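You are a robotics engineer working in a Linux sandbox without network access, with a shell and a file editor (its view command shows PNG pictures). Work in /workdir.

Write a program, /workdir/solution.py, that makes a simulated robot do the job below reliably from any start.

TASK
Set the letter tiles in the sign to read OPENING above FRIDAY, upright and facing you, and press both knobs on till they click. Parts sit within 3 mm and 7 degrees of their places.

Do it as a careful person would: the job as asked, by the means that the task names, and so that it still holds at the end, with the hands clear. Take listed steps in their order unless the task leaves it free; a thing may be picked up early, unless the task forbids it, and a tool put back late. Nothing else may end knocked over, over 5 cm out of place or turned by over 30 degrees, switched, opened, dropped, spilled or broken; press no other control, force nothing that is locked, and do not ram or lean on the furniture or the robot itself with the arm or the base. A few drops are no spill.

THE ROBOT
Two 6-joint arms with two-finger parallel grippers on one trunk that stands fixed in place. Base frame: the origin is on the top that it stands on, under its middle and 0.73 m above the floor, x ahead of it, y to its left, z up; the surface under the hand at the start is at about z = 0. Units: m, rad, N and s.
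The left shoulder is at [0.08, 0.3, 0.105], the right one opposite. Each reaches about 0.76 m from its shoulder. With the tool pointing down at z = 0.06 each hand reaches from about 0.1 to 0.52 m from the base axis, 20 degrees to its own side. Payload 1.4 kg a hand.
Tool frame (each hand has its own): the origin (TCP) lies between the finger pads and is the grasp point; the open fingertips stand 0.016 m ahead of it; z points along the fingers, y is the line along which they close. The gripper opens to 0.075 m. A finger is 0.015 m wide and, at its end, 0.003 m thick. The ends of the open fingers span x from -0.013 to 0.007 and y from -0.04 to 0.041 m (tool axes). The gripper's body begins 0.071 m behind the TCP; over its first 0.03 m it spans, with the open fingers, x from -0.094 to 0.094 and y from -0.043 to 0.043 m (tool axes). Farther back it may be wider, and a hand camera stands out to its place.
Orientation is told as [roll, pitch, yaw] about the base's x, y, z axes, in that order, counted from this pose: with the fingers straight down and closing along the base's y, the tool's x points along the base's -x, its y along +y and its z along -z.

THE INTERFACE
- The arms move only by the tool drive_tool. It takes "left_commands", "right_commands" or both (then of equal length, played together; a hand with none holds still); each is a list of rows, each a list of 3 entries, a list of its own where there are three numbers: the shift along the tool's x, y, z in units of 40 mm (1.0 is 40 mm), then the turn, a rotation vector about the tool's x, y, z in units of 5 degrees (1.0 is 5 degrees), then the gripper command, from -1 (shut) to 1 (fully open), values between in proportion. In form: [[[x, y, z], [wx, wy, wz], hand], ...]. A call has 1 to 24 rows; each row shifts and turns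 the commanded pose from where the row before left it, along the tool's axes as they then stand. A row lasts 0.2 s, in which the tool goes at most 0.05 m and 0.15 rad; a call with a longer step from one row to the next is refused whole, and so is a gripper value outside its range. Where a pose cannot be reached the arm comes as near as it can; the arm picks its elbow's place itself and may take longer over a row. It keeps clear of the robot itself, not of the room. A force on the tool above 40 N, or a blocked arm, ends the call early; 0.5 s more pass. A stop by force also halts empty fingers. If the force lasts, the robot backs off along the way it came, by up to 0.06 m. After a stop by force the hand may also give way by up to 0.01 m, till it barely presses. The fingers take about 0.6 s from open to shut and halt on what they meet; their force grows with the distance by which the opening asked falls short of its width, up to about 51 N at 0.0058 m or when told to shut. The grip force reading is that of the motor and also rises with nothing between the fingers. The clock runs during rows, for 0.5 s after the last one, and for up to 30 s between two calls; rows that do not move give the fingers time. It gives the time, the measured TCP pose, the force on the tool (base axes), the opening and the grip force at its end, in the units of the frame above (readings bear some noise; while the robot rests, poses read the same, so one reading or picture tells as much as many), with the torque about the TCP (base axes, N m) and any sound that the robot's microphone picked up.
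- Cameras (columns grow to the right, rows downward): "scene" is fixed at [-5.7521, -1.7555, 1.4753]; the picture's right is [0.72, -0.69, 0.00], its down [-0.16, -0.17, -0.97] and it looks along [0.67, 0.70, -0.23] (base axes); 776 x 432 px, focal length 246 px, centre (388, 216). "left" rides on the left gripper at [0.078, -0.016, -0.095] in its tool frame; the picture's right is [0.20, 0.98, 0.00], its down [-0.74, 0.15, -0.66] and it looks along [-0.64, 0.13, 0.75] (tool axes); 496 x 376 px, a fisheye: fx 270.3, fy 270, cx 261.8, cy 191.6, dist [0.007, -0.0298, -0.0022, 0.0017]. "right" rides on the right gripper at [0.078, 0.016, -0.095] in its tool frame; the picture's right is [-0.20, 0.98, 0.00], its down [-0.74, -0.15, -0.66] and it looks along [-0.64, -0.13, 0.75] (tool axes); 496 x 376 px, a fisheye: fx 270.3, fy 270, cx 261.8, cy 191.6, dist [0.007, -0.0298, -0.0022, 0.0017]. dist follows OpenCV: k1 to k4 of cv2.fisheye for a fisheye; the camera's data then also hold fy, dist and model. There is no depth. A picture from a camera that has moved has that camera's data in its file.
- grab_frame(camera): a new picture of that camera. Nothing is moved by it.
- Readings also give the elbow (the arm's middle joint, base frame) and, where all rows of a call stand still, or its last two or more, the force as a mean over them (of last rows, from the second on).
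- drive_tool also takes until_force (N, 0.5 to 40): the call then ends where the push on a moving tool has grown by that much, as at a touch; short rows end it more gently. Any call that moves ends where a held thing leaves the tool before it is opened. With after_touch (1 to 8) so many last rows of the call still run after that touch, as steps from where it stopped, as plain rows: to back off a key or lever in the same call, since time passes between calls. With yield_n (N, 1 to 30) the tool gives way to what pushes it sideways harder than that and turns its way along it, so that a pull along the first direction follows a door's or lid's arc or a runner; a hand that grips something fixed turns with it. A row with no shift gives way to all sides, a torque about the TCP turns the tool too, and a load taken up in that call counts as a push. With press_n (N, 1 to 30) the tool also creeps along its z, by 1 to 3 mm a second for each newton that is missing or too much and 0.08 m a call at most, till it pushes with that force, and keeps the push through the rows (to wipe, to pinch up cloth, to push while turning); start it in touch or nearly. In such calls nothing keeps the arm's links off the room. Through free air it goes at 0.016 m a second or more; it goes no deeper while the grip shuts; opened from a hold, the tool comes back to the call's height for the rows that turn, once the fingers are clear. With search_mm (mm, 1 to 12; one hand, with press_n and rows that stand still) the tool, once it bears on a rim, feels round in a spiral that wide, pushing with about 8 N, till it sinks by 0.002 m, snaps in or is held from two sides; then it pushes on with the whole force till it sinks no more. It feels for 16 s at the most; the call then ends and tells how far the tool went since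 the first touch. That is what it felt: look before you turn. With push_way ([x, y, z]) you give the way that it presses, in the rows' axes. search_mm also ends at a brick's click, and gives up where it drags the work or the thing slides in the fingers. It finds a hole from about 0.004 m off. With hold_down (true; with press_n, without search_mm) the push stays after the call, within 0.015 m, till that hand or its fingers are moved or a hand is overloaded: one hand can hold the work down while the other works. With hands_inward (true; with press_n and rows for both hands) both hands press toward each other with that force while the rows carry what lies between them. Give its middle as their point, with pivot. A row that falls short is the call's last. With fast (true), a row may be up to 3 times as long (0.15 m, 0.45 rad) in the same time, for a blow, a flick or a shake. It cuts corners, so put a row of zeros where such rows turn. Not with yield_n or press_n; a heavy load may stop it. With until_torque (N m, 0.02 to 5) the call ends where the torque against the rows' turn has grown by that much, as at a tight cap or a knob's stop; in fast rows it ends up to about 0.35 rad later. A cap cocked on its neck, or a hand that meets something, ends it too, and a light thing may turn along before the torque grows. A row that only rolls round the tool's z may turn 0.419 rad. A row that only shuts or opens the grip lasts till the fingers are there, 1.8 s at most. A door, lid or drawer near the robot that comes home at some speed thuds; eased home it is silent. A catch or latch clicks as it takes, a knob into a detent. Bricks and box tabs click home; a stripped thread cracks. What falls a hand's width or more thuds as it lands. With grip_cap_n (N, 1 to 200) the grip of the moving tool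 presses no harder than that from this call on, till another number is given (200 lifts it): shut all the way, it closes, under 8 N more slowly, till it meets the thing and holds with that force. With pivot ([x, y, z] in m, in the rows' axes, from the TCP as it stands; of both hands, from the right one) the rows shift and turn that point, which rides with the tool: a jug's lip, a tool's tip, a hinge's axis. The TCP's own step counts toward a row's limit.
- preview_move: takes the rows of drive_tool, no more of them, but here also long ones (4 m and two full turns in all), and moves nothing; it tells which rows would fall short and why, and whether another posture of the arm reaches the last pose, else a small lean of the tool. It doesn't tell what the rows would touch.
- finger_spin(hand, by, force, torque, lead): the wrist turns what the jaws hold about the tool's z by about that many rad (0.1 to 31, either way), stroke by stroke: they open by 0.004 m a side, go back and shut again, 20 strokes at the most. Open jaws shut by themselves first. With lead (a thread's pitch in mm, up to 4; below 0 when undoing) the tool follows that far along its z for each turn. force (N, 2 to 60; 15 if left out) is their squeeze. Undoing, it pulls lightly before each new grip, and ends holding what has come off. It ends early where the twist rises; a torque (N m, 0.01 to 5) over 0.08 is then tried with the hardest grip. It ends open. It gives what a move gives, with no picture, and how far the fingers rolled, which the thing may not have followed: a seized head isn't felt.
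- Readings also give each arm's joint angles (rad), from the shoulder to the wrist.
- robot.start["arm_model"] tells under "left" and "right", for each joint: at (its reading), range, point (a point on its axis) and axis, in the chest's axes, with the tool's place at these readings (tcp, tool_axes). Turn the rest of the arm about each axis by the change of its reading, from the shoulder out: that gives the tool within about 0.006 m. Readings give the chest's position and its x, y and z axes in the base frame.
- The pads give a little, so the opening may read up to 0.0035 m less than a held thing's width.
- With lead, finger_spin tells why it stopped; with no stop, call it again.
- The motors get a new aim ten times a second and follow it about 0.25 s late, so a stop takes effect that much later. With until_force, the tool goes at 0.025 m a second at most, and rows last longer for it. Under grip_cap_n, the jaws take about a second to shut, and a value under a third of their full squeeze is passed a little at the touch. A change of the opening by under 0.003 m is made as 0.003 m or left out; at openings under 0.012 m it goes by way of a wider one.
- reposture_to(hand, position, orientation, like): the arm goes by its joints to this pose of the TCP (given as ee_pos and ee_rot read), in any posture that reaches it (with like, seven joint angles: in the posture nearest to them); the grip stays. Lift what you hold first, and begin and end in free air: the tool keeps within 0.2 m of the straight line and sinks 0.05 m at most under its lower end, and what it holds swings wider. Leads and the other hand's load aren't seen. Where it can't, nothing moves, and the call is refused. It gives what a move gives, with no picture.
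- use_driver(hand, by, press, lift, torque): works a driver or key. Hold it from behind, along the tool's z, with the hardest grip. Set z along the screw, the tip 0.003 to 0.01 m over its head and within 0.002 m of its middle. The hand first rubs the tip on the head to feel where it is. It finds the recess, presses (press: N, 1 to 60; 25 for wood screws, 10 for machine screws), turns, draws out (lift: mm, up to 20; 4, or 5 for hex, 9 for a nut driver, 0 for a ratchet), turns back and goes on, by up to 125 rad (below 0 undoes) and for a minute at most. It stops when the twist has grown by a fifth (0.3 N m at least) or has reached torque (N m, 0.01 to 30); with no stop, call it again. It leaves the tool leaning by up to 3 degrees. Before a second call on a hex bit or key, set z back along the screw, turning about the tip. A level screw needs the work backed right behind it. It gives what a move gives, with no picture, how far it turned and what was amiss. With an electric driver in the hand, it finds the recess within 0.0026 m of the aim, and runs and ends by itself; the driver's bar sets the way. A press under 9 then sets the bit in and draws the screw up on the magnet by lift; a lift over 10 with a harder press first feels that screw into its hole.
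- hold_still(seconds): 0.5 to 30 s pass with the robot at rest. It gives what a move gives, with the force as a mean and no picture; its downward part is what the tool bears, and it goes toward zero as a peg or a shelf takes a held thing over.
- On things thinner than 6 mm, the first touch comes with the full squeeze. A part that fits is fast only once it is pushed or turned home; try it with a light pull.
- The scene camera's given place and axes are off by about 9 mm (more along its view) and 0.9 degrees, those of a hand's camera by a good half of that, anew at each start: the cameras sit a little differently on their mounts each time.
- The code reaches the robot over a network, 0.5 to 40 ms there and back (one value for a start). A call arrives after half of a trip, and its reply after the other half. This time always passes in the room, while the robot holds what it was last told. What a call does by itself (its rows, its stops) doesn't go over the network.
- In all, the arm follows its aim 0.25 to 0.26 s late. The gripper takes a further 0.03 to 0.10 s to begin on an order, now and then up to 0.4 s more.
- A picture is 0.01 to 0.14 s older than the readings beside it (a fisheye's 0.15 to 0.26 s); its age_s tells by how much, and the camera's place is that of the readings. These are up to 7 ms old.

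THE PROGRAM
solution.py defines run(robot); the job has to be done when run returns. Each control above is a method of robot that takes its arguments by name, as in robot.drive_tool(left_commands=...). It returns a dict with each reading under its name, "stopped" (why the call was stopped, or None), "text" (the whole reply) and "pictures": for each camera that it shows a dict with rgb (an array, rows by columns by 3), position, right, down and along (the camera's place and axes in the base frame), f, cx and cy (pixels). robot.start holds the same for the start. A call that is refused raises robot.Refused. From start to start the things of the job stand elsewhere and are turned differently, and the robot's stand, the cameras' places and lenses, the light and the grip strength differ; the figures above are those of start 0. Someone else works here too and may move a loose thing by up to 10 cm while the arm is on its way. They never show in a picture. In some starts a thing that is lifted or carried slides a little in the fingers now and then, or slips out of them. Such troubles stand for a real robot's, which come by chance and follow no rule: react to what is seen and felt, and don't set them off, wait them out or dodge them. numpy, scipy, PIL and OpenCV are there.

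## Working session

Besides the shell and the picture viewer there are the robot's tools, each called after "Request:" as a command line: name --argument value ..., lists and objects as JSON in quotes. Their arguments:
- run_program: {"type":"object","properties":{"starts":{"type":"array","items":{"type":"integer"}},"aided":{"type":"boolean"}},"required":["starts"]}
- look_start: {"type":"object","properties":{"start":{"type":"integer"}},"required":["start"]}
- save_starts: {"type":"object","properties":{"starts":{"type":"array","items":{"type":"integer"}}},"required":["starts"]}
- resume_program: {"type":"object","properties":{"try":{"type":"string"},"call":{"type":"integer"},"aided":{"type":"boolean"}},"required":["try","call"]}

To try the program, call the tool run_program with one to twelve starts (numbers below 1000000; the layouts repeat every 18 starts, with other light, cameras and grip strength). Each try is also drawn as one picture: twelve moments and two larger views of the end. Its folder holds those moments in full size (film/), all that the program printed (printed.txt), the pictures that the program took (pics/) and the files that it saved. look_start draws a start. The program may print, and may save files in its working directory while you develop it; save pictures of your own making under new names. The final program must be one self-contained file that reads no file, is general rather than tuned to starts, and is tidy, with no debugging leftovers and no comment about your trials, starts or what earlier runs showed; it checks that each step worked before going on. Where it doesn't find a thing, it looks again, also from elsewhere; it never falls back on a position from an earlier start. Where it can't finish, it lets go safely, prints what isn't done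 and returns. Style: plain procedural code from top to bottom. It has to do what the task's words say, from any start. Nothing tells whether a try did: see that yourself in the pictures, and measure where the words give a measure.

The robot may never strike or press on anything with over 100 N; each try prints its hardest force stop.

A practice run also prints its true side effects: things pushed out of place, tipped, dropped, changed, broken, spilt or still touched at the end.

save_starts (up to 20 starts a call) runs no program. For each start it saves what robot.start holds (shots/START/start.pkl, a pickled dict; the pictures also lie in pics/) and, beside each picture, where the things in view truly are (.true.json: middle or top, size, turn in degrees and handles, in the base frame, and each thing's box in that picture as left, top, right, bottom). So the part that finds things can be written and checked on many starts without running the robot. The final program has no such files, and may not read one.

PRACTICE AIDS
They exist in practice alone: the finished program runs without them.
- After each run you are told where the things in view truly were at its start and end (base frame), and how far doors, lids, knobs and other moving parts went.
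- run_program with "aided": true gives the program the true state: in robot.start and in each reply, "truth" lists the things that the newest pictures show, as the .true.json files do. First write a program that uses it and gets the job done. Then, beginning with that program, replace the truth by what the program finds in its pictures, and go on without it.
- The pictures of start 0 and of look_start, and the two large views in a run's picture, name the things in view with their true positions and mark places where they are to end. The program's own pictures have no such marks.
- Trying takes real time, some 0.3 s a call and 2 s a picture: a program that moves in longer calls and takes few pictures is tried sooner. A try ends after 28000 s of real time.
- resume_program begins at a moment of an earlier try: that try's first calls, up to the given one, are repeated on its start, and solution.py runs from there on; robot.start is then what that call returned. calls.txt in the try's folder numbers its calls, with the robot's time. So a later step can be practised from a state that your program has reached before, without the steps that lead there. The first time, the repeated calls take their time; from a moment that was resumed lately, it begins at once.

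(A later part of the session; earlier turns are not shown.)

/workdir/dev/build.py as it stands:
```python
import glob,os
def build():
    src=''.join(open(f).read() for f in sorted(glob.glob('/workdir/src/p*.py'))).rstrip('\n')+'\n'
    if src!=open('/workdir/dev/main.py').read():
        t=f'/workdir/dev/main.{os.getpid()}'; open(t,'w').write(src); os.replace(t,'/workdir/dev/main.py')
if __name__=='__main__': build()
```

```bash
cd /workdir; cat src/p7s_survey.py src/p7t_loose.py
```

```text
# ---------------------------------------------------------------- the survey

def arc(first, last):
    return [(13.5 * math.cos(a * DEG), 36 + 15 * math.sin(a * DEG)) for a in range(first, last + 1, 15)]


# The letters as strokes, and the height of the stripe over them, in millimetres from the middle of a tile's bottom.
STROKES = {
    "A": [[(-13, 21), (0, 51), (13, 21)], [(-8, 30), (8, 30)]],
    "D": [[(-11, 21.5), (-11, 50.5), (1, 50.5), (9, 46), (12, 36), (9, 26), (1, 21.5), (-11, 21.5)]],
    "E": [[(10, 50.5), (-10, 50.5), (-10, 21.5), (11, 21.5)], [(-10, 36), (9, 36)]],
    "F": [[(10, 50.5), (-9, 50.5), (-9, 21)], [(-9, 35), (9, 35)]],
    "G": [arc(45, 315) + [(12, 26), (12, 34), (4, 34)]],
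    "I": [[(0, 21), (0, 51)]],
    "N": [[(-11, 21), (-11, 51), (11, 21), (11, 51)]],
    "O": [arc(0, 360)],
    "P": [[(-10, 21), (-10, 50.5), (4, 50.5), (10, 47), (11, 42), (10, 37), (4, 33.5), (-10, 33.5)]],
    "R": [[(-11, 21), (-11, 50.5), (4, 50.5), (10, 47), (10, 39), (4, 35), (-11, 35)], [(3, 35), (12, 21)]],
    "S": [[(10, 45), (6, 50), (-4, 51), (-9, 47), (-9, 41), (-3, 37.5), (5, 35), (11, 31), (10, 24), (3, 21), (-6, 22), (-11, 27)]],
    "Y": [[(-12, 51), (0, 35), (12, 51)], [(0, 35), (0, 21)]],
}
LETTERS = sorted(STROKES)
STRIPE = 63
FACE_POINTS = np.array([(-4.5, y, z) for y in (-16, 16) for z in (20, 52)]) * MM


def glyph(letter):
    canvas = np.zeros((42 * 8, 38 * 8), np.uint8)
    lines = [np.int32([((x + 19) * 8, (57 - z) * 8) for x, z in stroke]) for stroke in STROKES[letter]]
    cv2.polylines(canvas, lines, False, 255, 50)
    return cv2.GaussianBlur(cv2.resize(canvas, (38, 42), interpolation=cv2.INTER_AREA).astype(np.float32), (0, 0), 1)


GLYPHS = [glyph(letter) for letter in LETTERS]


def face_of(pic, M, widths, heights):
    """The colours on the face of a tile at pose M in the camera, as logarithms."""
    y, z = np.meshgrid(widths, heights)
    pixels = project(carry(M, np.stack([np.full(y.shape, -4.5), y, z], -1) * MM))
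    return np.log(sample(cv2.GaussianBlur(pic.image, (0, 0), 0.6), pixels) + np.float32(0.025))


def read_letter(pic, M):
    """How much the face of a tile looks like each letter."""
    face = face_of(pic, M, np.arange(21.5, -22, -1), np.arange(60.5, 11, -1))[..., 1]
    ink = cv2.dilate(cv2.GaussianBlur(face, (0, 0), 1), np.ones((1, 15))) - face
    return np.array([cv2.matchTemplate(ink, shape, cv2.TM_CCOEFF_NORMED).max() for shape in GLYPHS])


def read_stripe(pic, tile):
    """The stripe along the top of a tile shows whether it is wedged in its slot, aslant or too high."""
    rises, slants = np.arange(16, -12, -0.5), np.arange(-12, 12.1, 0.5) * DEG
    face = face_of(pic, inv(pic.camera) @ seat_pose(tile.seat), np.arange(17, -17.5, -1), STRIPE + rises)
    red = cv2.morphologyEx(0.6 * face[..., 0] - face[..., 1], cv2.MORPH_TOPHAT, np.ones((13, 1))).clip(0, 0.4)
    shears = [np.array([[1, 0, 0], [-2 * math.tan(slant), 1, 34 * math.tan(slant)]]) for slant in slants]
    score = gaussian_filter([cv2.warpAffine(red, shear, red.shape[::-1]).mean(1) for shear in shears], (1, 1.5))
    i, j = np.unravel_index((score * (np.abs(rises - 4) < 9)).argmax(), score.shape)
    note("  stripe", tile.name, slants[i] / DEG, rises[j], score[i, j])
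    if score[i, j] > 0.12:
        tile.wedged = abs(slants[i]) > 2.6 * DEG or rises[j] > 3
        tile.slant = slants[i] * tile.wedged


def inspect(name):
    """Look at the sign or a holder from the front, till each slot has been seen well, and read the tiles in it.

    A tile that isn't in its slot counts as lost.
    """
    seats = [seat for seat in W.seats if seat.fixture == name]
    known, shown, fits = np.zeros((3, len(seats)))
    for _ in range(5):
        points, normal = np.concatenate([carry(seat_pose(seat), FACE_POINTS) for seat in seats]), -fixture_pose(name)[:3, 0]
        hand, q, _ = best_view(points, normal, np.repeat(np.where(known > 0.6, 1, known), 4))
        if hand is None or known.min() > 0.6:
            break
        pic = look_from(hand, q)
        if not sees(pic, name):
            place_fixture(name, W.state[FIXTURE_AT[name]].copy(), 0.015)
            if not sees(look(hand), name):
                continue
            pic = look(hand)
        quality = view_quality(hand, tool_now(hand), points, normal, world_things(0.075)).reshape(-1, 4).min(1)
        for k, tile in enumerate(map(occupant, seats)):
            if tile and name == "sign" and quality[k] > max(0.3, shown[k]):
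                read_stripe(pic, tile)
            shown[k] = max(shown[k], quality[k])
            if tile and quality[k] > 0.15:
                fits[k] = max(fits[k], sight_seated(pic, tile, 1).good)
                scores = read_letter(pic, inv(pic.camera) @ pose_of(tile))
                tile.votes = tile.votes + scores * quality[k] ** 2
                tile.views += quality[k] ** 2
                quality[k] *= scores.max() > 0.65
        known = np.maximum(known, quality)
    note("inspected", name, known, shown, fits)
    for k, tile in enumerate(map(occupant, seats)):
        if tile and shown[k] > 0.4 and fits[k] < 0.4 and known[k] == 0:
            tile.pose, tile.where = pose_of(tile), "lost"
    W.doubted.discard(name)


def give_letters():
    """Decide which tile shows which letter; one that the words don't need stays where it is."""
    tiles = [part for part in W.parts if part.shape is TILE]
    needed = "".join(WORDS)
    scores = np.array([tile.votes / (tile.views + 1e-6) for tile in tiles])
    merit = (2 * scores - scores.max(1, keepdims=True))[:, [LETTERS.index(letter) for letter in needed]]
    for i, j in zip(*linear_sum_assignment(-merit)):
        if scores[i, LETTERS.index(needed[j])] > 0.4:
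            tiles[i].letter, tiles[i].name = needed[j], "tile " + needed[j]


def sweep(radius, height, pitch, swings, opening):
    """Swing both arms over the table side by side, and take a picture with each at every stop."""
    pics = []
    for swing in np.array(swings) * DEG:
        commands = {}
        for hand in SIDE:
            W.grip[hand] = opening
            q = inverse(hand, tool_pose(foot(hand) + rz(swing) @ (radius, 0, height), swing, pitch * DEG))
            commands[hand] = commands_through(hand, [q], 0.04)
            commands[hand] += commands[hand][-1:]
        play(commands)
        pics += [snap(hand) for hand in SIDE]
    return pics


def rise_from_start():
    """The hands begin just above the tiles: go straight up before anything else."""
    commands = {}
    for hand in SIDE:
        T = forward(hand, W.q[hand])
        across = unit(np.cross(UP, T[:3, 3] - foot(hand)))
        poses = column(hand, T, T[:3, 3], across, [0.015, 0.03, 0.045, 0.06], 2 * DEG)
        goals = [joints_for(hand, pose) for pose in poses] or [W.q[hand]]
        commands[hand] = commands_through(hand, goals + [raised(goals[-1])], 0.02)
    play(commands)
    for hand in SIDE:
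        resync(hand)


def survey():
    """Find the sign, the holders and what stands behind them, and learn each arm's errors on the way."""
    pics = []
    for near, far in (((0.17, 0.185, 9), (0.26, 0.215, 16)), ((0.2, 0.24, 20), (0.3, 0.2, 16))):
        pics += sweep(*near, (70, 42, 14, -14, -42, -70), 0.015) + sweep(*far, (-66, -33, 0, 33, 66), 0.075)
        W.palette = {hand: make_palette([pic.image for pic in pics if pic.hand == hand]) for hand in SIDE}
        for pic in pics:
            develop(pic)
        mounts_fit = [calibrate_mount(hand, pics) for hand in SIDE]
        W.found = set()
        reset_filter()
        find_fixture("sign", pics, vote_volume(pics))
        if "sign" in W.found:
            for pic in showing(pics, "sign"):
                age_rest(pic)
                sight_fixture(pic, "sign")
            for hand in SIDE:
                find_fixture(hand, pics, vote_volume([pic for pic in pics if pic.hand == hand]))
        if W.found >= {"sign", "left", "right"} and all(mounts_fit):
            break
    if not W.found >= {"sign", "left", "right"}:
        raise Trouble("the sign or a holder was not found")
    for pic in pics:
        age_rest(pic)
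        for name in ("sign", "left", "right"):
            sight_fixture(pic, name, with_tiles(name))
        pic.camera = camera_pose(pic)
    volume = vote_volume(pics)
    for name in ("drawing", "carton"):
        find_fixture(name, pics, volume)
    W.table = gaussian_filter(np.float32(volume[TABLE, 0] > 0.1), 2)
    return pics


# ---------------------------------------------------------------- loose parts

TABLE_POINTS = np.array([(x, y, 0.0) for x in np.arange(0.125, 0.58, 0.025) for y in np.arange(-0.775, 0.78, 0.025)
                         if 0.11 < math.hypot(x - 0.06, abs(y) - 0.3) < 0.52])


def floor_at(point):
    """The height of the table, or of the sign's base, under a point."""
    local = carry(inv(fixture_pose("sign")), point)
    return 12 * MM * (abs(local[0]) < 0.05 and abs(local[1]) < 0.205)


def resting_poses(shape, point):
    """The ways in which a part may rest on a level surface, with its middle over this point."""
    at = shift(point[0], point[1], floor_at(point))
    turns = [at @ frame(rz(yaw)) for yaw in np.arange(8) * 45 * DEG]
    if shape is KNOB:
        return [T @ frame(ry(84 * DEG), (0.004, 0, BALL_RADIUS)) for T in turns] + [at @ shift(0, 0, COLLAR_END)]
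    return turns + [T @ frame(ry(90 * DEG) @ rz(flip), (-TILE_TALL / 2, 0, TILE_THICK / 2)) for T in turns[:4] for flip in (0, math.pi)]


def colours_of(part):
    return [BRASS] if part.shape is KNOB else [CREAM, INK, BROWN, WOOD]


def strays(pic, part):
    """Places where the picture shows a patch like this part that nothing known explains."""
    known = [thing for thing in scenery(pic, [part, "sign"])]
    known.append(([piece for piece in FIXTURES["sign"] if piece.material == BRASS], inv(pic.camera) @ fixture_pose("sign")))
    areas = (100, 1300) if part.shape is KNOB else (500, 5000)
    mask = np.uint8((pic.chance[..., colours_of(part)].sum(-1) > 127) & in_view(PIXELS) & ~mask_of(known, 3))
    _, _, stats, middles = cv2.connectedComponentsWithStats(cv2.morphologyEx(mask, cv2.MORPH_OPEN, np.ones((4, 4))))
    eye, places = pic.camera[:3, 3], []
    for area, way in zip(stats[1:, 4], rays_of(middles[1:]) @ pic.camera[:3, :3].T):
        point = eye - way * (eye[2] - 0.012) / min(way[2], -0.01)
        point = eye + (point - eye) * (1 - floor_at(point) / (eye[2] - 0.012))
        distance = norm(point - eye)
        if distance < 0.5 and areas[0] < area * (distance / FOCAL[0] / MM) ** 2 < areas[1] and norm(TABLE_POINTS - point * (1, 1, 0)).min() < 0.08:
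            places.append(point)
    return places


def fit_loose(pic, part, pose, turn, move, reach):
    """Fit a part that is thought to lie at this pose; turn and move are the doubts about and along the base's axes."""
    axes = np.kron(np.eye(2), pose[:3, :3])
    seen = fit(pic, part.shape, inv(pic.camera) @ pose, axes.T @ spread(np.array(turn), np.array(move)) @ axes,
               scenery(pic, [part]), reach)
    seen.pose = pic.camera @ seen.M
    seen.merit = overlap(pic, part, seen.M) - 0.004 * seen.strain - 0.05 * (pose[2, 2] > 0.7)
    return seen


def overlap(pic, part, M):
    """How well a part at pose M in the camera covers the patch of its colour in the picture, from 0 to 1."""
    pixels = project(carry(M, np.concatenate([piece.points for piece in part.shape])))
    if not in_view(pixels).any():
        return 0.0
    margin = 0.35 * np.ptp(pixels, axis=0).max()
    (left, top), (right, bottom) = np.int32(np.clip([pixels.min(0) - margin, pixels.max(0) + margin], 0, SIZE))
    window = (slice(top, bottom, 1 + int(margin / 20)), slice(left, right, 1 + int(margin / 20)))
    rays, chance = RAYS[window].reshape(-1, 3), pic.chance[window].reshape(-1, 8) / 255
    depth, material, _ = cast(rays, scenery(pic, [part]))
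    inside, telling = cast(rays, [(part.shape, M)])[0] < depth, ~np.isin(material, colours_of(part))
    alike = chance[:, colours_of(part)].sum(1)
    shown = np.maximum(alike, chance[:, [CREAM, WOOD]].sum(1))
    share = np.sum(inside & telling) * window[0].step ** 2 / cv2.contourArea(cv2.convexHull(np.float32(pixels)))
    return shown[inside & telling].sum() / (np.sum(inside & telling) + alike[~inside & telling].sum() + 12) * min(1, share + 0.3) ** 0.5


def sight_loose(pics, part, radius=0.16):
    """Find a part in some pictures, within a radius of where it last was. Tells whether it is there."""
    others = [other.pose[:3, 3] for other in W.parts if other.where == "loose" and other is not part and other.shape is part.shape]
    places = [(norm(point - pic.camera[:3, 3]), pic, point) for pic in pics for point in strays(pic, part)
              if norm(point - part.pose[:3, 3]) < radius and all(norm(point - other) > 0.025 for other in others)]
    starts = [(pic, pose) for _, pic, point in sorted(places, key=lambda place: place[0])[:8] for pose in resting_poses(part.shape, point)]
    starts += [(pic, part.pose) for pic in pics if part.where == "loose"]
    trials = [fit_loose(pic, part, pose, (2, 2, 25), (7, 7, 4), 8) for pic, pose in starts]
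    best = max(trials, key=lambda seen: seen.merit + 0.2 * seen.good, default=None)
    note("loose", part.name, len(trials), *([best.merit, best.support, best.good, best.count, best.strain, best.pose[:3, 3] / MM, best.pose[:3, 2]] if best else []))
    unmoved = best and part.where == "loose" and norm(best.pose[:3, 3] - part.pose[:3, 3]) < 6 * MM
    if best is None or min(best.merit, best.good) < (0.38 if unmoved else 0.55):
        return False
    part.pose, part.where = best.pose, "loose"
    return True


def search(part, pics=()):
    """Look over the table till a part is found, first about the place where it last was."""
    points = np.array([point + (floor_at(point) + 0.012) * UP for point in TABLE_POINTS])
    apart = norm(points[:, None] - points)
    chance = 0.02 + np.exp(-(norm(points - part.pose[:3, 3]) / 0.12) ** 2)
    chance *= clearance(as_room(table_blocks([part])), points) > 0.008
    known, looks = np.zeros(len(points)), 0
    for _ in range(40):
        if sight_loose(pics, part, math.inf):
            return
        for pic in pics:
            tool = pic.camera @ inv(W.mount[pic.hand])
            known = np.maximum(known, 2.5 * view_quality(pic.hand, tool, points, UP, world_things(pic.opening, [part]))).clip(0, 0.99)
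        near = (apart[np.argmax((apart < 0.1) @ (chance * (1 - known)))] < 0.12) & (chance > 0)
        hand, q, quality = best_view(points[near], UP, known[near] ** 2 * 0.9, without=[part])
        worth = hand and looks < 12 and (np.sum(quality - known[near] ** 2 * 0.9) > 0.5)
        chance[near] *= 0.3 if worth else 0.01
        pics = [look_from(hand, q)] if worth else []
        looks += len(pics)
    raise Trouble(f"{part.name} is not found")


def on_table(points):
    """How sure it is that there is table under each point and around it."""
    cells = np.round((points[:, :2] - (GRID_X[0], GRID_Y[0])) / CELL).astype(int)
    return W.table[cells[:, 0], cells[:, 1]]
```

```bash
cd /workdir; python3 dev/build.py; grep -l "slipped out" runs/*/log.txt; grep -h "slipped out" runs/*/log.txt | head; ls runs | wc -l; grep -h -E "trying anew" runs/018*/log.txt runs/020*/log.txt | sed -E 's/^ *[0-9]+ PRINT //; s/[0-9.]+//g' | cut -c1-110 | sort | uniq -c | sort -rn
```

```text
runs/016_start55/log.txt
runs/017_start110/log.txt
runs/018_start131/log.txt
  65 TROUBLE knob 2 slipped out of the left hand
 389 PRINT the first knob slipped out of the left hand; trying anew
 612 PRINT the second knob slipped out of the right hand; trying anew
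84
     17 the second knob is not gripped; trying anew
     16 the right arm was stopped: right hand out of reach, approached as far as the arm can: row  (row : the arm woul
     11 there is no way to take the second knob; trying anew
      6 the first knob is not where it was; trying anew
      5 tile N does not go into slot left ; trying anew
      5 the second knob is not where it was; trying anew
      4 the fingers do not pass down over tile I; trying anew
      3 the right arm does not reach slot sign ; trying anew
      3 the left arm was stopped: left hand out of reach, approached as far as the arm can: row  (row : the arm would 
      2 the first knob lies otherwise than thought; trying anew
      2 the first knob does not go onto the left post; trying anew
      1 tile G does not pass its neighbours; trying anew
      1 tile A does not go into slot sign ; trying anew
      1 the second knob slipped out of the right hand; trying anew
      1 the second knob does not click; trying anew
      1 the right fixture is not seen where it was; trying anew
      1 the first knob is not gripped; trying anew
      1 the fingers do not pass down over tile N; trying anew
```

Request:
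run_program --starts '[157,162,160,164,152,153,156,148,150,161,154,155]'

```text
start 157: the program ran to its end; ended at 859 s after 514 calls; force stops 0; side effects: none; picture: runs/021_start157/film.png
truly, at the start (base frame, m): letter d tile middle [0.342, 0.227, 0.073], turned -108.0 degrees; letter n tile middle [0.325, 0.176, 0.073], turned -108.0 degrees; letter a tile middle [0.309, 0.125, 0.073], turned -108.0 degrees; letter i tile middle [0.292, 0.073, 0.073], turned -108.0 degrees; letter r tile middle [0.275, 0.249, 0.045], turned -108.0 degrees; letter g tile middle [0.259, 0.197, 0.045], turned -108.0 degrees; letter o tile middle [0.242, 0.146, 0.045], turned -108.0 degrees; letter y tile middle [0.503, -0.467, 0.073], turned -100.0 degrees; letter p tile middle [0.494, -0.52, 0.073], turned -100.0 degrees; letter i tile middle [0.475, -0.627, 0.073], turned -100.0 degrees; letter e tile middle [0.425, -0.508, 0.045], turned -100.0 degrees; letter f tile middle [0.415, -0.561, 0.045], turned -100.0 degrees; letter n tile middle [0.406, -0.614, 0.045], turned -100.0 degrees; sign knob middle [0.311, -0.296, 0.024], turned -21.0 degrees; tile holder middle [0.284, 0.161, 0.026], turned -108.0 degrees; sign drawing middle [0.538, 0.124, 0.133], turned -90.0 degrees
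truly, at the end (base frame, m): letter d tile middle [0.28, -0.224, 0.045], turned -90.0 degrees; letter n tile middle [0.34, -0.2, 0.089], turned -90.0 degrees; letter a tile middle [0.28, -0.274, 0.045], turned -91.0 degrees; letter i tile middle [0.28, -0.176, 0.045], turned -90.0 degrees; letter r tile middle [0.28, -0.125, 0.045], turned -90.0 degrees; letter g tile middle [0.34, -0.349, 0.089], turned -90.0 degrees; letter o tile middle [0.34, -0.05, 0.089], turned -90.0 degrees; letter y tile middle [0.28, -0.325, 0.045], turned -90.0 degrees; letter p tile middle [0.34, -0.101, 0.089], turned -90.0 degrees; letter i tile middle [0.34, -0.25, 0.089], turned -90.0 degrees; letter e tile middle [0.34, -0.15, 0.089], turned -90.0 degrees; letter f tile middle [0.28, -0.076, 0.045], turned -90.0 degrees; letter n tile middle [0.34, -0.3, 0.089], turned -89.0 degrees; sign knob middle [0.34, -0.392, 0.123], turned 87.0 degrees; sign knob middle [0.34, -0.008, 0.123], turned 128.0 degrees; letter s tile middle [0.484, -0.573, 0.073], turned -100.0 degrees
The sign is set and both knobs have clicked.
calls 514 real 1537 cpu 130

start 162: the program ran to its end; ended at 764 s after 467 calls; force stops 0; side effects: none; picture: runs/021_start162/film.png
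truly, at the start (base frame, m): letter d tile middle [0.288, 0.147, 0.073], turned -115.0 degrees; letter n tile middle [0.265, 0.099, 0.073], turned -115.0 degrees; letter a tile middle [0.241, 0.05, 0.073], turned -115.0 degrees; letter i tile middle [0.218, 0.001, 0.073], turned -115.0 degrees; letter r tile middle [0.224, 0.177, 0.045], turned -115.0 degrees; letter g tile middle [0.201, 0.129, 0.045], turned -115.0 degrees; letter o tile middle [0.178, 0.08, 0.045], turned -115.0 degrees; letter y tile middle [0.438, -0.493, 0.073], turned -117.0 degrees; letter p tile middle [0.413, -0.541, 0.073], turned -117.0 degrees; letter i tile middle [0.364, -0.638, 0.073], turned -117.0 degrees; letter e tile middle [0.351, -0.509, 0.045], turned -117.0 degrees; letter f tile middle [0.326, -0.558, 0.045], turned -117.0 degrees; letter n tile middle [0.302, -0.606, 0.045], turned -117.0 degrees; sign knob middle [0.464, 0.139, 0.012], turned -102.0 degrees; sign knob middle [0.225, -0.204, 0.012], turned -161.0 degrees; tile holder middle [0.221, 0.089, 0.026], turned -115.0 degrees
truly, at the end (base frame, m): letter d tile middle [0.28, -0.225, 0.045], turned -90.0 degrees; letter n tile middle [0.34, -0.201, 0.089], turned -90.0 degrees; letter a tile middle [0.28, -0.275, 0.045], turned -90.0 degrees; letter i tile middle [0.28, -0.175, 0.045], turned -90.0 degrees; letter r tile middle [0.28, -0.125, 0.045], turned -90.0 degrees; letter g tile middle [0.34, -0.349, 0.089], turned -90.0 degrees; letter o tile middle [0.34, -0.051, 0.089], turned -90.0 degrees; letter y tile middle [0.28, -0.325, 0.045], turned -91.0 degrees; letter p tile middle [0.34, -0.101, 0.089], turned -90.0 degrees; letter i tile middle [0.34, -0.251, 0.089], turned -90.0 degrees; letter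 e tile middle [0.34, -0.151, 0.089], turned -91.0 degrees; letter f tile middle [0.28, -0.075, 0.045], turned -90.0 degrees; letter n tile middle [0.34, -0.3, 0.089], turned -90.0 degrees; sign knob middle [0.34, -0.392, 0.123], turned 50.0 degrees; sign knob middle [0.34, -0.008, 0.123], turned 137.0 degrees; letter s tile middle [0.391, -0.59, 0.073], turned -117.0 degrees
The sign is set and both knobs have clicked.
calls 467 real 1381 cpu 117

start 160: the program ran to its end; ended at 697 s after 417 calls; force stops 0; side effects: none; picture: runs/021_start160/film.png
truly, at the start (base frame, m): letter d tile middle [0.402, 0.428, 0.073], turned -82.0 degrees; letter n tile middle [0.409, 0.374, 0.073], turned -82.0 degrees; letter a tile middle [0.411, 0.32, 0.073], turned -82.0 degrees; letter i tile middle [0.424, 0.268, 0.073], turned -82.0 degrees; letter r tile middle [0.333, 0.418, 0.045], turned -82.0 degrees; letter g tile middle [0.34, 0.365, 0.045], turned -82.0 degrees; letter o tile middle [0.347, 0.311, 0.045], turned -82.0 degrees; letter p tile middle [0.477, -0.24, 0.073], turned -126.0 degrees; letter i tile middle [0.41, -0.325, 0.073], turned -126.0 degrees; letter e tile middle [0.421, -0.199, 0.045], turned -126.0 degrees; letter f tile middle [0.389, -0.243, 0.045], turned -126.0 degrees; letter n tile middle [0.358, -0.287, 0.045], turned -126.0 degrees; sign knob middle [0.344, 0.497, 0.012], turned -140.0 degrees; sign knob middle [0.313, 0.008, 0.024], turned -5.0 degrees; letter s tile middle [0.446, -0.284, 0.073], turned -126.0 degrees; tile holder middle [0.378, 0.343, 0.026], turned -82.0 degrees
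truly, at the end (base frame, m): letter g tile middle [0.34, -0.15, 0.089], turned -90.0 degrees; letter y tile middle [0.28, -0.126, 0.045], turned -90.0 degrees; letter n tile middle [0.34, -0.1, 0.089], turned -90.0 degrees; sign knob middle [0.34, -0.192, 0.123], turned 32.0 degrees; letter s tile middle [0.448, -0.285, 0.073], turned -126.0 degrees; tile holder middle [0.436, -0.243, 0.026], turned -126.0 degrees; sign drawing middle [0.607, 0.346, 0.133], turned -89.0 degrees; letter carton middle [0.65, -0.4, 0.04], turned -84.0 degrees
The sign is set and both knobs have clicked.
calls 417 real 1269 cpu 106

start 164: the program ran to its end; ended at 818 s after 520 calls; force stops 0; side effects: none; picture: runs/021_start164/film.png
truly, at the start (base frame, m): letter d tile middle [0.3, 0.33, 0.073], turned -94.0 degrees; letter n tile middle [0.296, 0.275, 0.073], turned -95.0 degrees; letter a tile middle [0.292, 0.221, 0.073], turned -95.0 degrees; letter i tile middle [0.287, 0.168, 0.073], turned -95.0 degrees; letter r tile middle [0.23, 0.335, 0.045], turned -95.0 degrees; letter g tile middle [0.226, 0.281, 0.045], turned -95.0 degrees; letter o tile middle [0.222, 0.227, 0.045], turned -95.0 degrees; letter y tile middle [0.28, -0.401, 0.073], turned -80.0 degrees; letter p tile middle [0.289, -0.454, 0.073], turned -80.0 degrees; letter i tile middle [0.307, -0.56, 0.073], turned -80.0 degrees; letter e tile middle [0.22, -0.466, 0.045], turned -80.0 degrees; letter f tile middle [0.229, -0.519, 0.045], turned -80.0 degrees; letter n tile middle [0.238, -0.572, 0.045], turned -80.0 degrees; sign knob middle [0.334, 0.43, 0.012], turned -45.0 degrees; sign knob middle [0.461, -0.396, 0.012], turned 41.0 degrees; letter s tile middle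 [0.298, -0.507, 0.073], turned -80.0 degrees
truly, at the end (base frame, m): letter d tile middle [0.28, -0.125, 0.045], turned -89.0 degrees; letter n tile middle [0.34, -0.1, 0.089], turned -90.0 degrees; letter a tile middle [0.28, -0.175, 0.045], turned -90.0 degrees; letter i tile middle [0.28, -0.076, 0.045], turned -90.0 degrees; letter r tile middle [0.28, -0.025, 0.045], turned -90.0 degrees; letter g tile middle [0.34, -0.25, 0.089], turned -90.0 degrees; letter o tile middle [0.34, 0.05, 0.089], turned -90.0 degrees; letter y tile middle [0.28, -0.225, 0.045], turned -90.0 degrees; letter p tile middle [0.34, -0.001, 0.089], turned -90.0 degrees; letter i tile middle [0.34, -0.151, 0.089], turned -91.0 degrees; letter e tile middle [0.34, -0.05, 0.089], turned -90.0 degrees; letter f tile middle [0.28, 0.025, 0.045], turned -90.0 degrees; letter n tile middle [0.34, -0.2, 0.089], turned -90.0 degrees; sign knob middle [0.34, 0.092, 0.123], turned 42.0 degrees; sign knob middle [0.34, -0.292, 0.123], turned 144.0 degrees; letter s tile middle [0.299, -0.507, 0.073], turned -81.0 degrees
The sign is set and both knobs have clicked.
calls 520 real 1484 cpu 113

start 152: the program ran to its end; ended at 736 s after 475 calls; force stops 0; side effects: none; picture: runs/021_start152/film.png
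truly, at the start (base frame, m): letter d tile middle [0.295, 0.146, 0.073], turned -120.0 degrees; letter n tile middle [0.267, 0.099, 0.073], turned -120.0 degrees; letter a tile middle [0.24, 0.053, 0.073], turned -120.0 degrees; letter i tile middle [0.213, 0.006, 0.073], turned -120.0 degrees; letter r tile middle [0.234, 0.181, 0.045], turned -120.0 degrees; letter g tile middle [0.207, 0.135, 0.045], turned -120.0 degrees; letter o tile middle [0.18, 0.088, 0.045], turned -120.0 degrees; letter y tile middle [0.342, -0.473, 0.073], turned -101.0 degrees; letter p tile middle [0.332, -0.526, 0.073], turned -101.0 degrees; letter i tile middle [0.31, -0.631, 0.073], turned -101.0 degrees; letter e tile middle [0.263, -0.512, 0.045], turned -101.0 degrees; letter f tile middle [0.252, -0.565, 0.045], turned -101.0 degrees; letter n tile middle [0.242, -0.618, 0.045], turned -101.0 degrees; sign knob middle [0.338, 0.294, 0.012], turned -133.0 degrees; sign knob middle [0.352, -0.641, 0.012], turned -84.0 degrees; sign drawing middle [0.542, 0.146, 0.133], turned -97.0 degrees
truly, at the end (base frame, m): letter d tile middle [0.28, -0.225, 0.045], turned -90.0 degrees; letter n tile middle [0.34, -0.201, 0.089], turned -90.0 degrees; letter a tile middle [0.28, -0.274, 0.045], turned -90.0 degrees; letter i tile middle [0.28, -0.176, 0.045], turned -90.0 degrees; letter r tile middle [0.28, -0.126, 0.045], turned -90.0 degrees; letter g tile middle [0.34, -0.35, 0.089], turned -90.0 degrees; letter o tile middle [0.34, -0.051, 0.089], turned -90.0 degrees; letter y tile middle [0.28, -0.324, 0.045], turned -90.0 degrees; letter p tile middle [0.34, -0.1, 0.089], turned -90.0 degrees; letter i tile middle [0.34, -0.25, 0.089], turned -90.0 degrees; letter e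 tile middle [0.34, -0.151, 0.089], turned -90.0 degrees; letter f tile middle [0.28, -0.076, 0.045], turned -90.0 degrees; letter n tile middle [0.34, -0.299, 0.089], turned -90.0 degrees; sign knob middle [0.34, -0.008, 0.123], turned 35.0 degrees; sign knob middle [0.34, -0.392, 0.123], turned 35.0 degrees; letter s tile middle [0.322, -0.579, 0.073], turned -101.0 degrees
The sign is set and both knobs have clicked.
calls 475 real 1361 cpu 101

start 153: the program ran to its end; ended at 902 s after 526 calls; force stops 0; side effects: none; picture: runs/021_start153/film.png
truly, at the start (base frame, m): letter d tile middle [0.407, 0.202, 0.073], turned -108.0 degrees; letter n tile middle [0.39, 0.151, 0.073], turned -108.0 degrees; letter a tile middle [0.374, 0.099, 0.073], turned -108.0 degrees; letter i tile middle [0.357, 0.048, 0.073], turned -108.0 degrees; letter r tile middle [0.341, 0.224, 0.045], turned -108.0 degrees; letter g tile middle [0.324, 0.172, 0.045], turned -108.0 degrees; letter o tile middle [0.307, 0.121, 0.045], turned -108.0 degrees; letter y tile middle [0.394, -0.501, 0.073], turned -119.0 degrees; letter p tile middle [0.367, -0.548, 0.073], turned -119.0 degrees; letter i tile middle [0.315, -0.642, 0.073], turned -119.0 degrees; letter e tile middle [0.306, -0.514, 0.045], turned -119.0 degrees; letter f tile middle [0.28, -0.561, 0.045], turned -119.0 degrees; letter n tile middle [0.254, -0.608, 0.045], turned -119.0 degrees; sign knob middle [0.224, -0.115, 0.012], turned 44.0 degrees; sign knob middle [0.377, -0.319, 0.012], turned 20.0 degrees; tile holder middle [0.349, 0.136, 0.026], turned -108.0 degrees
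truly, at the end (base frame, m): letter d tile middle [0.28, -0.225, 0.045], turned -90.0 degrees; letter n tile middle [0.34, -0.2, 0.089], turned -89.0 degrees; letter a tile middle [0.28, -0.276, 0.045], turned -90.0 degrees; letter i tile middle [0.34, -0.251, 0.089], turned -90.0 degrees; letter r tile middle [0.28, -0.124, 0.045], turned -90.0 degrees; letter g tile middle [0.34, -0.35, 0.089], turned -90.0 degrees; letter o tile middle [0.34, -0.05, 0.089], turned -90.0 degrees; letter y tile middle [0.28, -0.325, 0.045], turned -90.0 degrees; letter p tile middle [0.34, -0.1, 0.089], turned -90.0 degrees; letter i tile middle [0.28, -0.175, 0.045], turned -90.0 degrees; letter e tile middle [0.34, -0.151, 0.089], turned -91.0 degrees; letter f tile middle [0.28, -0.075, 0.045], turned -90.0 degrees; letter n tile middle [0.34, -0.301, 0.089], turned -89.0 degrees; sign knob middle [0.34, -0.008, 0.123], turned 137.0 degrees; sign knob middle [0.34, -0.392, 0.123], turned 48.0 degrees; letter s tile middle [0.343, -0.596, 0.073], turned -120.0 degrees
The sign is set and both knobs have clicked.
calls 526 real 1533 cpu 116

start 156: the program ran to its end; ended at 939 s after 568 calls; force stops 0; side effects: none; picture: runs/021_start156/film.png
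truly, at the start (base frame, m): letter d tile middle [0.381, 0.195, 0.073], turned -111.0 degrees; letter n tile middle [0.362, 0.144, 0.073], turned -111.0 degrees; letter a tile middle [0.342, 0.094, 0.073], turned -111.0 degrees; letter i tile middle [0.323, 0.043, 0.073], turned -111.0 degrees; letter r tile middle [0.316, 0.22, 0.045], turned -111.0 degrees; letter g tile middle [0.296, 0.169, 0.045], turned -111.0 degrees; letter o tile middle [0.277, 0.119, 0.045], turned -111.0 degrees; letter y tile middle [0.214, -0.452, 0.073], turned -88.0 degrees; sign knob middle [0.213, 0.315, 0.012], turned 16.0 degrees; sign knob middle [0.324, -0.438, 0.012], turned 101.0 degrees; sign drawing middle [0.538, 0.148, 0.133], turned -94.0 degrees; tile holder middle [0.319, 0.132, 0.026], turned -111.0 degrees; tile holder middle [0.181, -0.534, 0.026], turned -88.0 degrees; letter carton middle [0.55, -0.6, 0.04], turned -84.0 degrees
truly, at the end (base frame, m): letter d tile middle [0.18, -0.225, 0.045], turned -90.0 degrees; letter n tile middle [0.24, -0.2, 0.089], turned -90.0 degrees; letter a tile middle [0.18, -0.275, 0.045], turned -90.0 degrees; letter i tile middle [0.18, -0.176, 0.045], turned -90.0 degrees; letter r tile middle [0.18, -0.124, 0.045], turned -90.0 degrees; letter g tile middle [0.24, -0.349, 0.089], turned -90.0 degrees; letter o tile middle [0.24, -0.05, 0.089], turned -90.0 degrees; letter y tile middle [0.18, -0.325, 0.045], turned -90.0 degrees; letter p tile middle [0.24, -0.101, 0.089], turned -90.0 degrees; letter i tile middle [0.24, -0.251, 0.089], turned -90.0 degrees; letter e tile middle [0.24, -0.15, 0.089], turned -90.0 degrees; letter f tile middle [0.18, -0.075, 0.045], turned -90.0 degrees; letter n tile middle [0.24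, -0.3, 0.089], turned -90.0 degrees; sign knob middle [0.24, -0.392, 0.123], turned 31.0 degrees; sign knob middle [0.24, -0.008, 0.123], turned 163.0 degrees; letter s tile middle [0.219, -0.56, 0.073], turned -89.0 degrees
The sign is set and both knobs have clicked.
calls 568 real 1715 cpu 126

start 148: the program ran to its end; ended at 893 s after 546 calls; force stops 0; side effects: none; picture: runs/021_start148/film.png
truly, at the start (base frame, m): letter d tile middle [0.349, 0.382, 0.073], turned -54.0 degrees; letter n tile middle [0.38, 0.338, 0.073], turned -54.0 degrees; letter a tile middle [0.412, 0.294, 0.073], turned -54.0 degrees; letter i tile middle [0.438, 0.248, 0.073], turned -54.0 degrees; letter r tile middle [0.292, 0.341, 0.045], turned -54.0 degrees; letter g tile middle [0.324, 0.297, 0.045], turned -54.0 degrees; letter o tile middle [0.355, 0.253, 0.045], turned -54.0 degrees; letter y tile middle [0.436, -0.403, 0.073], turned -85.0 degrees; letter p tile middle [0.44, -0.457, 0.073], turned -85.0 degrees; letter i tile middle [0.449, -0.564, 0.073], turned -85.0 degrees; letter e tile middle [0.37, -0.463, 0.045], turned -85.0 degrees; letter f tile middle [0.375, -0.516, 0.045], turned -85.0 degrees; letter n tile middle [0.379, -0.57, 0.045], turned -85.0 degrees; sign knob middle [0.212, 0.0, 0.012], turned -75.0 degrees; sign knob middle [0.298, -0.262, 0.024], turned -33.0 degrees; tile holder middle [0.368, 0.295, 0.026], turned -54.0 degrees
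truly, at the end (base frame, m): letter d tile middle [0.28, -0.126, 0.045], turned -90.0 degrees; letter n tile middle [0.34, -0.1, 0.089], turned -90.0 degrees; letter a tile middle [0.28, -0.175, 0.045], turned -90.0 degrees; letter i tile middle [0.28, -0.076, 0.045], turned -90.0 degrees; letter r tile middle [0.28, -0.024, 0.045], turned -90.0 degrees; letter g tile middle [0.34, -0.25, 0.089], turned -90.0 degrees; letter o tile middle [0.34, 0.05, 0.089], turned -90.0 degrees; letter y tile middle [0.28, -0.224, 0.045], turned -90.0 degrees; letter p tile middle [0.34, 0.0, 0.089], turned -90.0 degrees; letter i tile middle [0.34, -0.151, 0.089], turned -91.0 degrees; letter e tile middle [0.34, -0.05, 0.089], turned -90.0 degrees; letter f tile middle [0.28, 0.025, 0.045], turned -89.0 degrees; letter n tile middle [0.34, -0.201, 0.089], turned -89.0 degrees; sign knob middle [0.34, 0.092, 0.123], turned 38.0 degrees; sign knob middle [0.34, -0.292, 0.123], turned 36.0 degrees; letter s tile middle [0.445, -0.511, 0.073], turned -85.0 degrees
The sign is set and both knobs have clicked.
calls 546 real 1577 cpu 118

start 150: the program ran to its end; ended at 845 s after 524 calls; force stops 0; side effects: none; picture: runs/021_start150/film.png
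truly, at the start (base frame, m): letter d tile middle [0.291, 0.66, 0.073], turned -94.0 degrees; letter n tile middle [0.287, 0.606, 0.073], turned -94.0 degrees; letter a tile middle [0.283, 0.552, 0.073], turned -94.0 degrees; letter i tile middle [0.279, 0.498, 0.073], turned -94.0 degrees; letter r tile middle [0.221, 0.665, 0.045], turned -94.0 degrees; letter g tile middle [0.217, 0.611, 0.045], turned -94.0 degrees; letter o tile middle [0.213, 0.557, 0.045], turned -94.0 degrees; letter y tile middle [0.481, -0.127, 0.073], turned -125.0 degrees; letter p tile middle [0.45, -0.171, 0.073], turned -125.0 degrees; letter i tile middle [0.387, -0.259, 0.073], turned -125.0 degrees; letter e tile middle [0.392, -0.131, 0.045], turned -125.0 degrees; letter f tile middle [0.361, -0.175, 0.045], turned -125.0 degrees; letter n tile middle [0.33, -0.219, 0.045], turned -125.0 degrees; sign knob middle [0.414, 0.401, 0.012], turned 21.0 degrees; sign knob middle [0.417, 0.173, 0.012], turned 41.0 degrees; letter s tile middle [0.418, -0.215, 0.073], turned -125.0 degrees
truly, at the end (base frame, m): letter d tile middle [0.28, 0.175, 0.045], turned -90.0 degrees; letter n tile middle [0.34, 0.199, 0.089], turned -90.0 degrees; letter a tile middle [0.28, 0.126, 0.045], turned -90.0 degrees; letter i tile middle [0.28, 0.224, 0.045], turned -90.0 degrees; letter r tile middle [0.28, 0.274, 0.045], turned -90.0 degrees; letter g tile middle [0.34, 0.051, 0.089], turned -90.0 degrees; letter o tile middle [0.34, 0.35, 0.089], turned -90.0 degrees; letter y tile middle [0.28, 0.075, 0.045], turned -90.0 degrees; letter p tile middle [0.34, 0.299, 0.089], turned -90.0 degrees; letter i tile middle [0.34, 0.15, 0.089], turned -90.0 degrees; letter e tile middle [0.34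, 0.249, 0.089], turned -90.0 degrees; letter f tile middle [0.28, 0.325, 0.045], turned -90.0 degrees; letter n tile middle [0.34, 0.1, 0.089], turned -90.0 degrees; sign knob middle [0.34, 0.392, 0.123], turned 130.0 degrees; sign knob middle [0.34, 0.008, 0.123], turned 135.0 degrees; tile holder middle [0.251, 0.582, 0.026], turned -94.0 degrees
The sign is set and both knobs have clicked.
calls 524 real 1527 cpu 107

start 161: the simulator could not run this start; take another

start 154: the program ran to its end; ended at 873 s after 540 calls; force stops 0; side effects: none; picture: runs/021_start154/film.png
truly, at the start (base frame, m): letter d tile middle [0.318, 0.28, 0.073], turned -127.0 degrees; letter n tile middle [0.285, 0.237, 0.073], turned -127.0 degrees; letter a tile middle [0.253, 0.194, 0.073], turned -127.0 degrees; letter r tile middle [0.262, 0.322, 0.045], turned -127.0 degrees; letter g tile middle [0.23, 0.279, 0.045], turned -127.0 degrees; letter y tile middle [0.261, -0.458, 0.073], turned -70.0 degrees; letter p tile middle [0.279, -0.509, 0.073], turned -70.0 degrees; letter i tile middle [0.316, -0.61, 0.073], turned -70.0 degrees; sign knob middle [0.429, 0.025, 0.012], turned 14.0 degrees; sign knob middle [0.398, -0.255, 0.012], turned 114.0 degrees; tile holder middle [0.241, 0.236, 0.026], turned -127.0 degrees; sign drawing middle [0.602, 0.206, 0.133], turned -94.0 degrees; letter s tile middle [0.298, -0.56, 0.073], turned -70.0 degrees; tile holder middle [0.256, -0.546, 0.026], turned -70.0 degrees; letter carton middle [0.65, -0.55, 0.04], turned -84.0 degrees
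truly, at the end (base frame, m): letter d tile middle [0.28, -0.175, 0.045], turned -91.0 degrees; letter n tile middle [0.34, -0.151, 0.089], turned -90.0 degrees; letter a tile middle [0.28, -0.224, 0.045], turned -91.0 degrees; letter i tile middle [0.28, -0.125, 0.045], turned -90.0 degrees; letter r tile middle [0.28, -0.076, 0.045], turned -90.0 degrees; letter g tile middle [0.34, -0.301, 0.089], turned -90.0 degrees; letter o tile middle [0.34, 0.0, 0.089], turned -90.0 degrees; letter y tile middle [0.28, -0.274, 0.045], turned -90.0 degrees; letter p tile middle [0.34, -0.051, 0.089], turned -90.0 degrees; letter i tile middle [0.34, -0.2, 0.089], turned -90.0 degrees; letter e tile middle [0.34, -0.101, 0.089], turned -90.0 degrees; letter f tile middle [0.28, -0.025, 0.045], turned -90.0 degrees; letter n tile middle [0.34, -0.249, 0.089], turned -90.0 degrees; sign knob middle [0.34, -0.342, 0.123], turned 32.0 degrees; sign knob middle [0.34, 0.042, 0.123], turned 140.0 degrees; letter s tile middle [0.299, -0.559, 0.073], turned -70.0 degrees
The sign is set and both knobs have clicked.
calls 540 real 1564 cpu 106

start 155: the program ran to its end; ended at 776 s after 483 calls; force stops 0; side effects: none; picture: runs/021_start155/film.png
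truly, at the start (base frame, m): letter d tile middle [0.479, 0.297, 0.073], turned -104.0 degrees; letter n tile middle [0.466, 0.245, 0.073], turned -104.0 degrees; letter a tile middle [0.453, 0.192, 0.073], turned -104.0 degrees; letter i tile middle [0.44, 0.14, 0.073], turned -104.0 degrees; letter r tile middle [0.411, 0.314, 0.045], turned -104.0 degrees; letter g tile middle [0.398, 0.261, 0.045], turned -104.0 degrees; letter o tile middle [0.385, 0.209, 0.045], turned -104.0 degrees; letter y tile middle [0.471, -0.253, 0.073], turned -83.0 degrees; letter p tile middle [0.477, -0.307, 0.073], turned -83.0 degrees; letter i tile middle [0.489, -0.414, 0.073], turned -83.0 degrees; letter e tile middle [0.407, -0.315, 0.045], turned -83.0 degrees; letter f tile middle [0.413, -0.369, 0.045], turned -83.0 degrees; letter n tile middle [0.42, -0.422, 0.045], turned -83.0 degrees; sign knob middle [0.416, 0.039, 0.012], turned 5.0 degrees; sign knob middle [0.428, -0.579, 0.012], turned -161.0 degrees; tile holder middle [0.425, 0.227, 0.026], turned -104.0 degrees
truly, at the end (base frame, m): letter d tile middle [0.28, -0.126, 0.045], turned -90.0 degrees; letter n tile middle [0.34, -0.1, 0.089], turned -90.0 degrees; letter a tile middle [0.28, -0.176, 0.045], turned -90.0 degrees; letter i tile middle [0.28, -0.075, 0.045], turned -90.0 degrees; letter r tile middle [0.28, -0.025, 0.045], turned -90.0 degrees; letter g tile middle [0.34, -0.25, 0.089], turned -90.0 degrees; letter o tile middle [0.34, 0.049, 0.089], turned -90.0 degrees; letter y tile middle [0.28, -0.225, 0.045], turned -90.0 degrees; letter p tile middle [0.34, -0.001, 0.089], turned -90.0 degrees; letter i tile middle [0.34, -0.15, 0.089], turned -90.0 degrees; letter e tile middle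 [0.34, -0.051, 0.089], turned -90.0 degrees; letter f tile middle [0.28, 0.025, 0.045], turned -90.0 degrees; letter n tile middle [0.34, -0.2, 0.089], turned -89.0 degrees; sign knob middle [0.34, 0.092, 0.123], turned 47.0 degrees; sign knob middle [0.34, -0.292, 0.123], turned 142.0 degrees; letter s tile middle [0.485, -0.36, 0.073], turned -84.0 degrees
The sign is set and both knobs have clicked.
calls 483 real 1437 cpu 114
```

```bash
cd /workdir; for d in runs/021_start*; do echo "== $d"; grep -E "trying anew|blocked|Not done|straight|wrist stop" $d/log.txt | cut -c1-200; done
```

```text
== runs/021_start148
 100   blocked 16.20 0.00
 143   blocked 17.21 0.00
 192 wrist stop right [-41.6 44.3 38.0 83.2 82.7 43.3] [-0.5 1.1 -0.6 3.5 -0.6 0.7]
 399 PRINT tile O: straight in sign 1.1 with the left hand
 416 PRINT tile O: straight in sign 1.1 with the left hand
 433 PRINT tile O: straight in sign 1.1 with the left hand
 450 PRINT tile O: straight in sign 1.1 with the left hand
== runs/021_start150
  57   blocked 18.07 0.37
 230 wrist stop right [58.3 48.3 22.5 77.3 81.1 -28.4] [-0.2 3.1 -4.7 2.6 -0.7 -0.4]
 361   blocked 15.82 0.00
== runs/021_start152
 156   blocked 14.23 0.00
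 180   blocked 14.72 0.00
 243   blocked 14.70 0.00
== runs/021_start153
  93 PRINT the second knob lies otherwise than thought; trying anew
 343   blocked 14.99 0.00
== runs/021_start154
 141   blocked 15.94 0.00
== runs/021_start155
  79   blocked 18.74 1.04
  83   blocked 19.43 1.73
 248   blocked 13.42 0.00
 256   blocked 13.75 0.00
 261   blocked 17.67 0.00
== runs/021_start156
 134   blocked 14.59 0.00
 138   blocked 14.46 0.00
 493 PRINT the right arm was stopped: right hand out of reach, approached as far as the arm can: row 3 (row 3: the arm would meet the robot's body; short by 0.003 m and 0.0 rad); trying anew
== runs/021_start157
  46 PRINT the first knob lies otherwise than thought; trying anew
 143 wrist stop right [-23.3 40.4 45.5 83.7 90.4 -109.5] [-0.5 2.1 -2.7 2.6 0.4 -0.7]
 192   blocked 12.89 0.00
 204 PRINT the fingers do not pass down over tile I; trying anew
 205 wrist stop right [-36.8 49.9 19.0 78.0 106.6 56.2] [-0.0 -1.6 -0.8 5.1 0.3 0.0]
 210 PRINT the fingers do not pass down over tile I; trying anew
 440 PRINT the right arm was stopped: right hand out of reach, approached as far as the arm can: row 3 (row 3: the arm would meet the robot's body; short by 0.004 m and 0.017 rad); trying anew
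 456 PRINT the first knob slipped out of the right hand; trying anew
== runs/021_start160
  47 PRINT the second knob is not where it was; trying anew
 157 PRINT the fingers do not pass down over tile A; trying anew
== runs/021_start162
 116   blocked 19.80 2.10
 121   blocked 15.76 2.10
 126   blocked 15.78 2.10
 174   blocked 17.05 0.00
 311 wrist stop right [66.0 44.8 34.7 81.1 73.6 3.9] [-0.7 -1.2 0.5 2.8 -1.2 -0.8]
 410 PRINT the right arm was stopped: right hand out of reach, approached as far as the arm can: row 2 (row 2: the arm would meet the robot's body; short by 0.003 m and 0.0 rad); trying anew
== runs/021_start164
```

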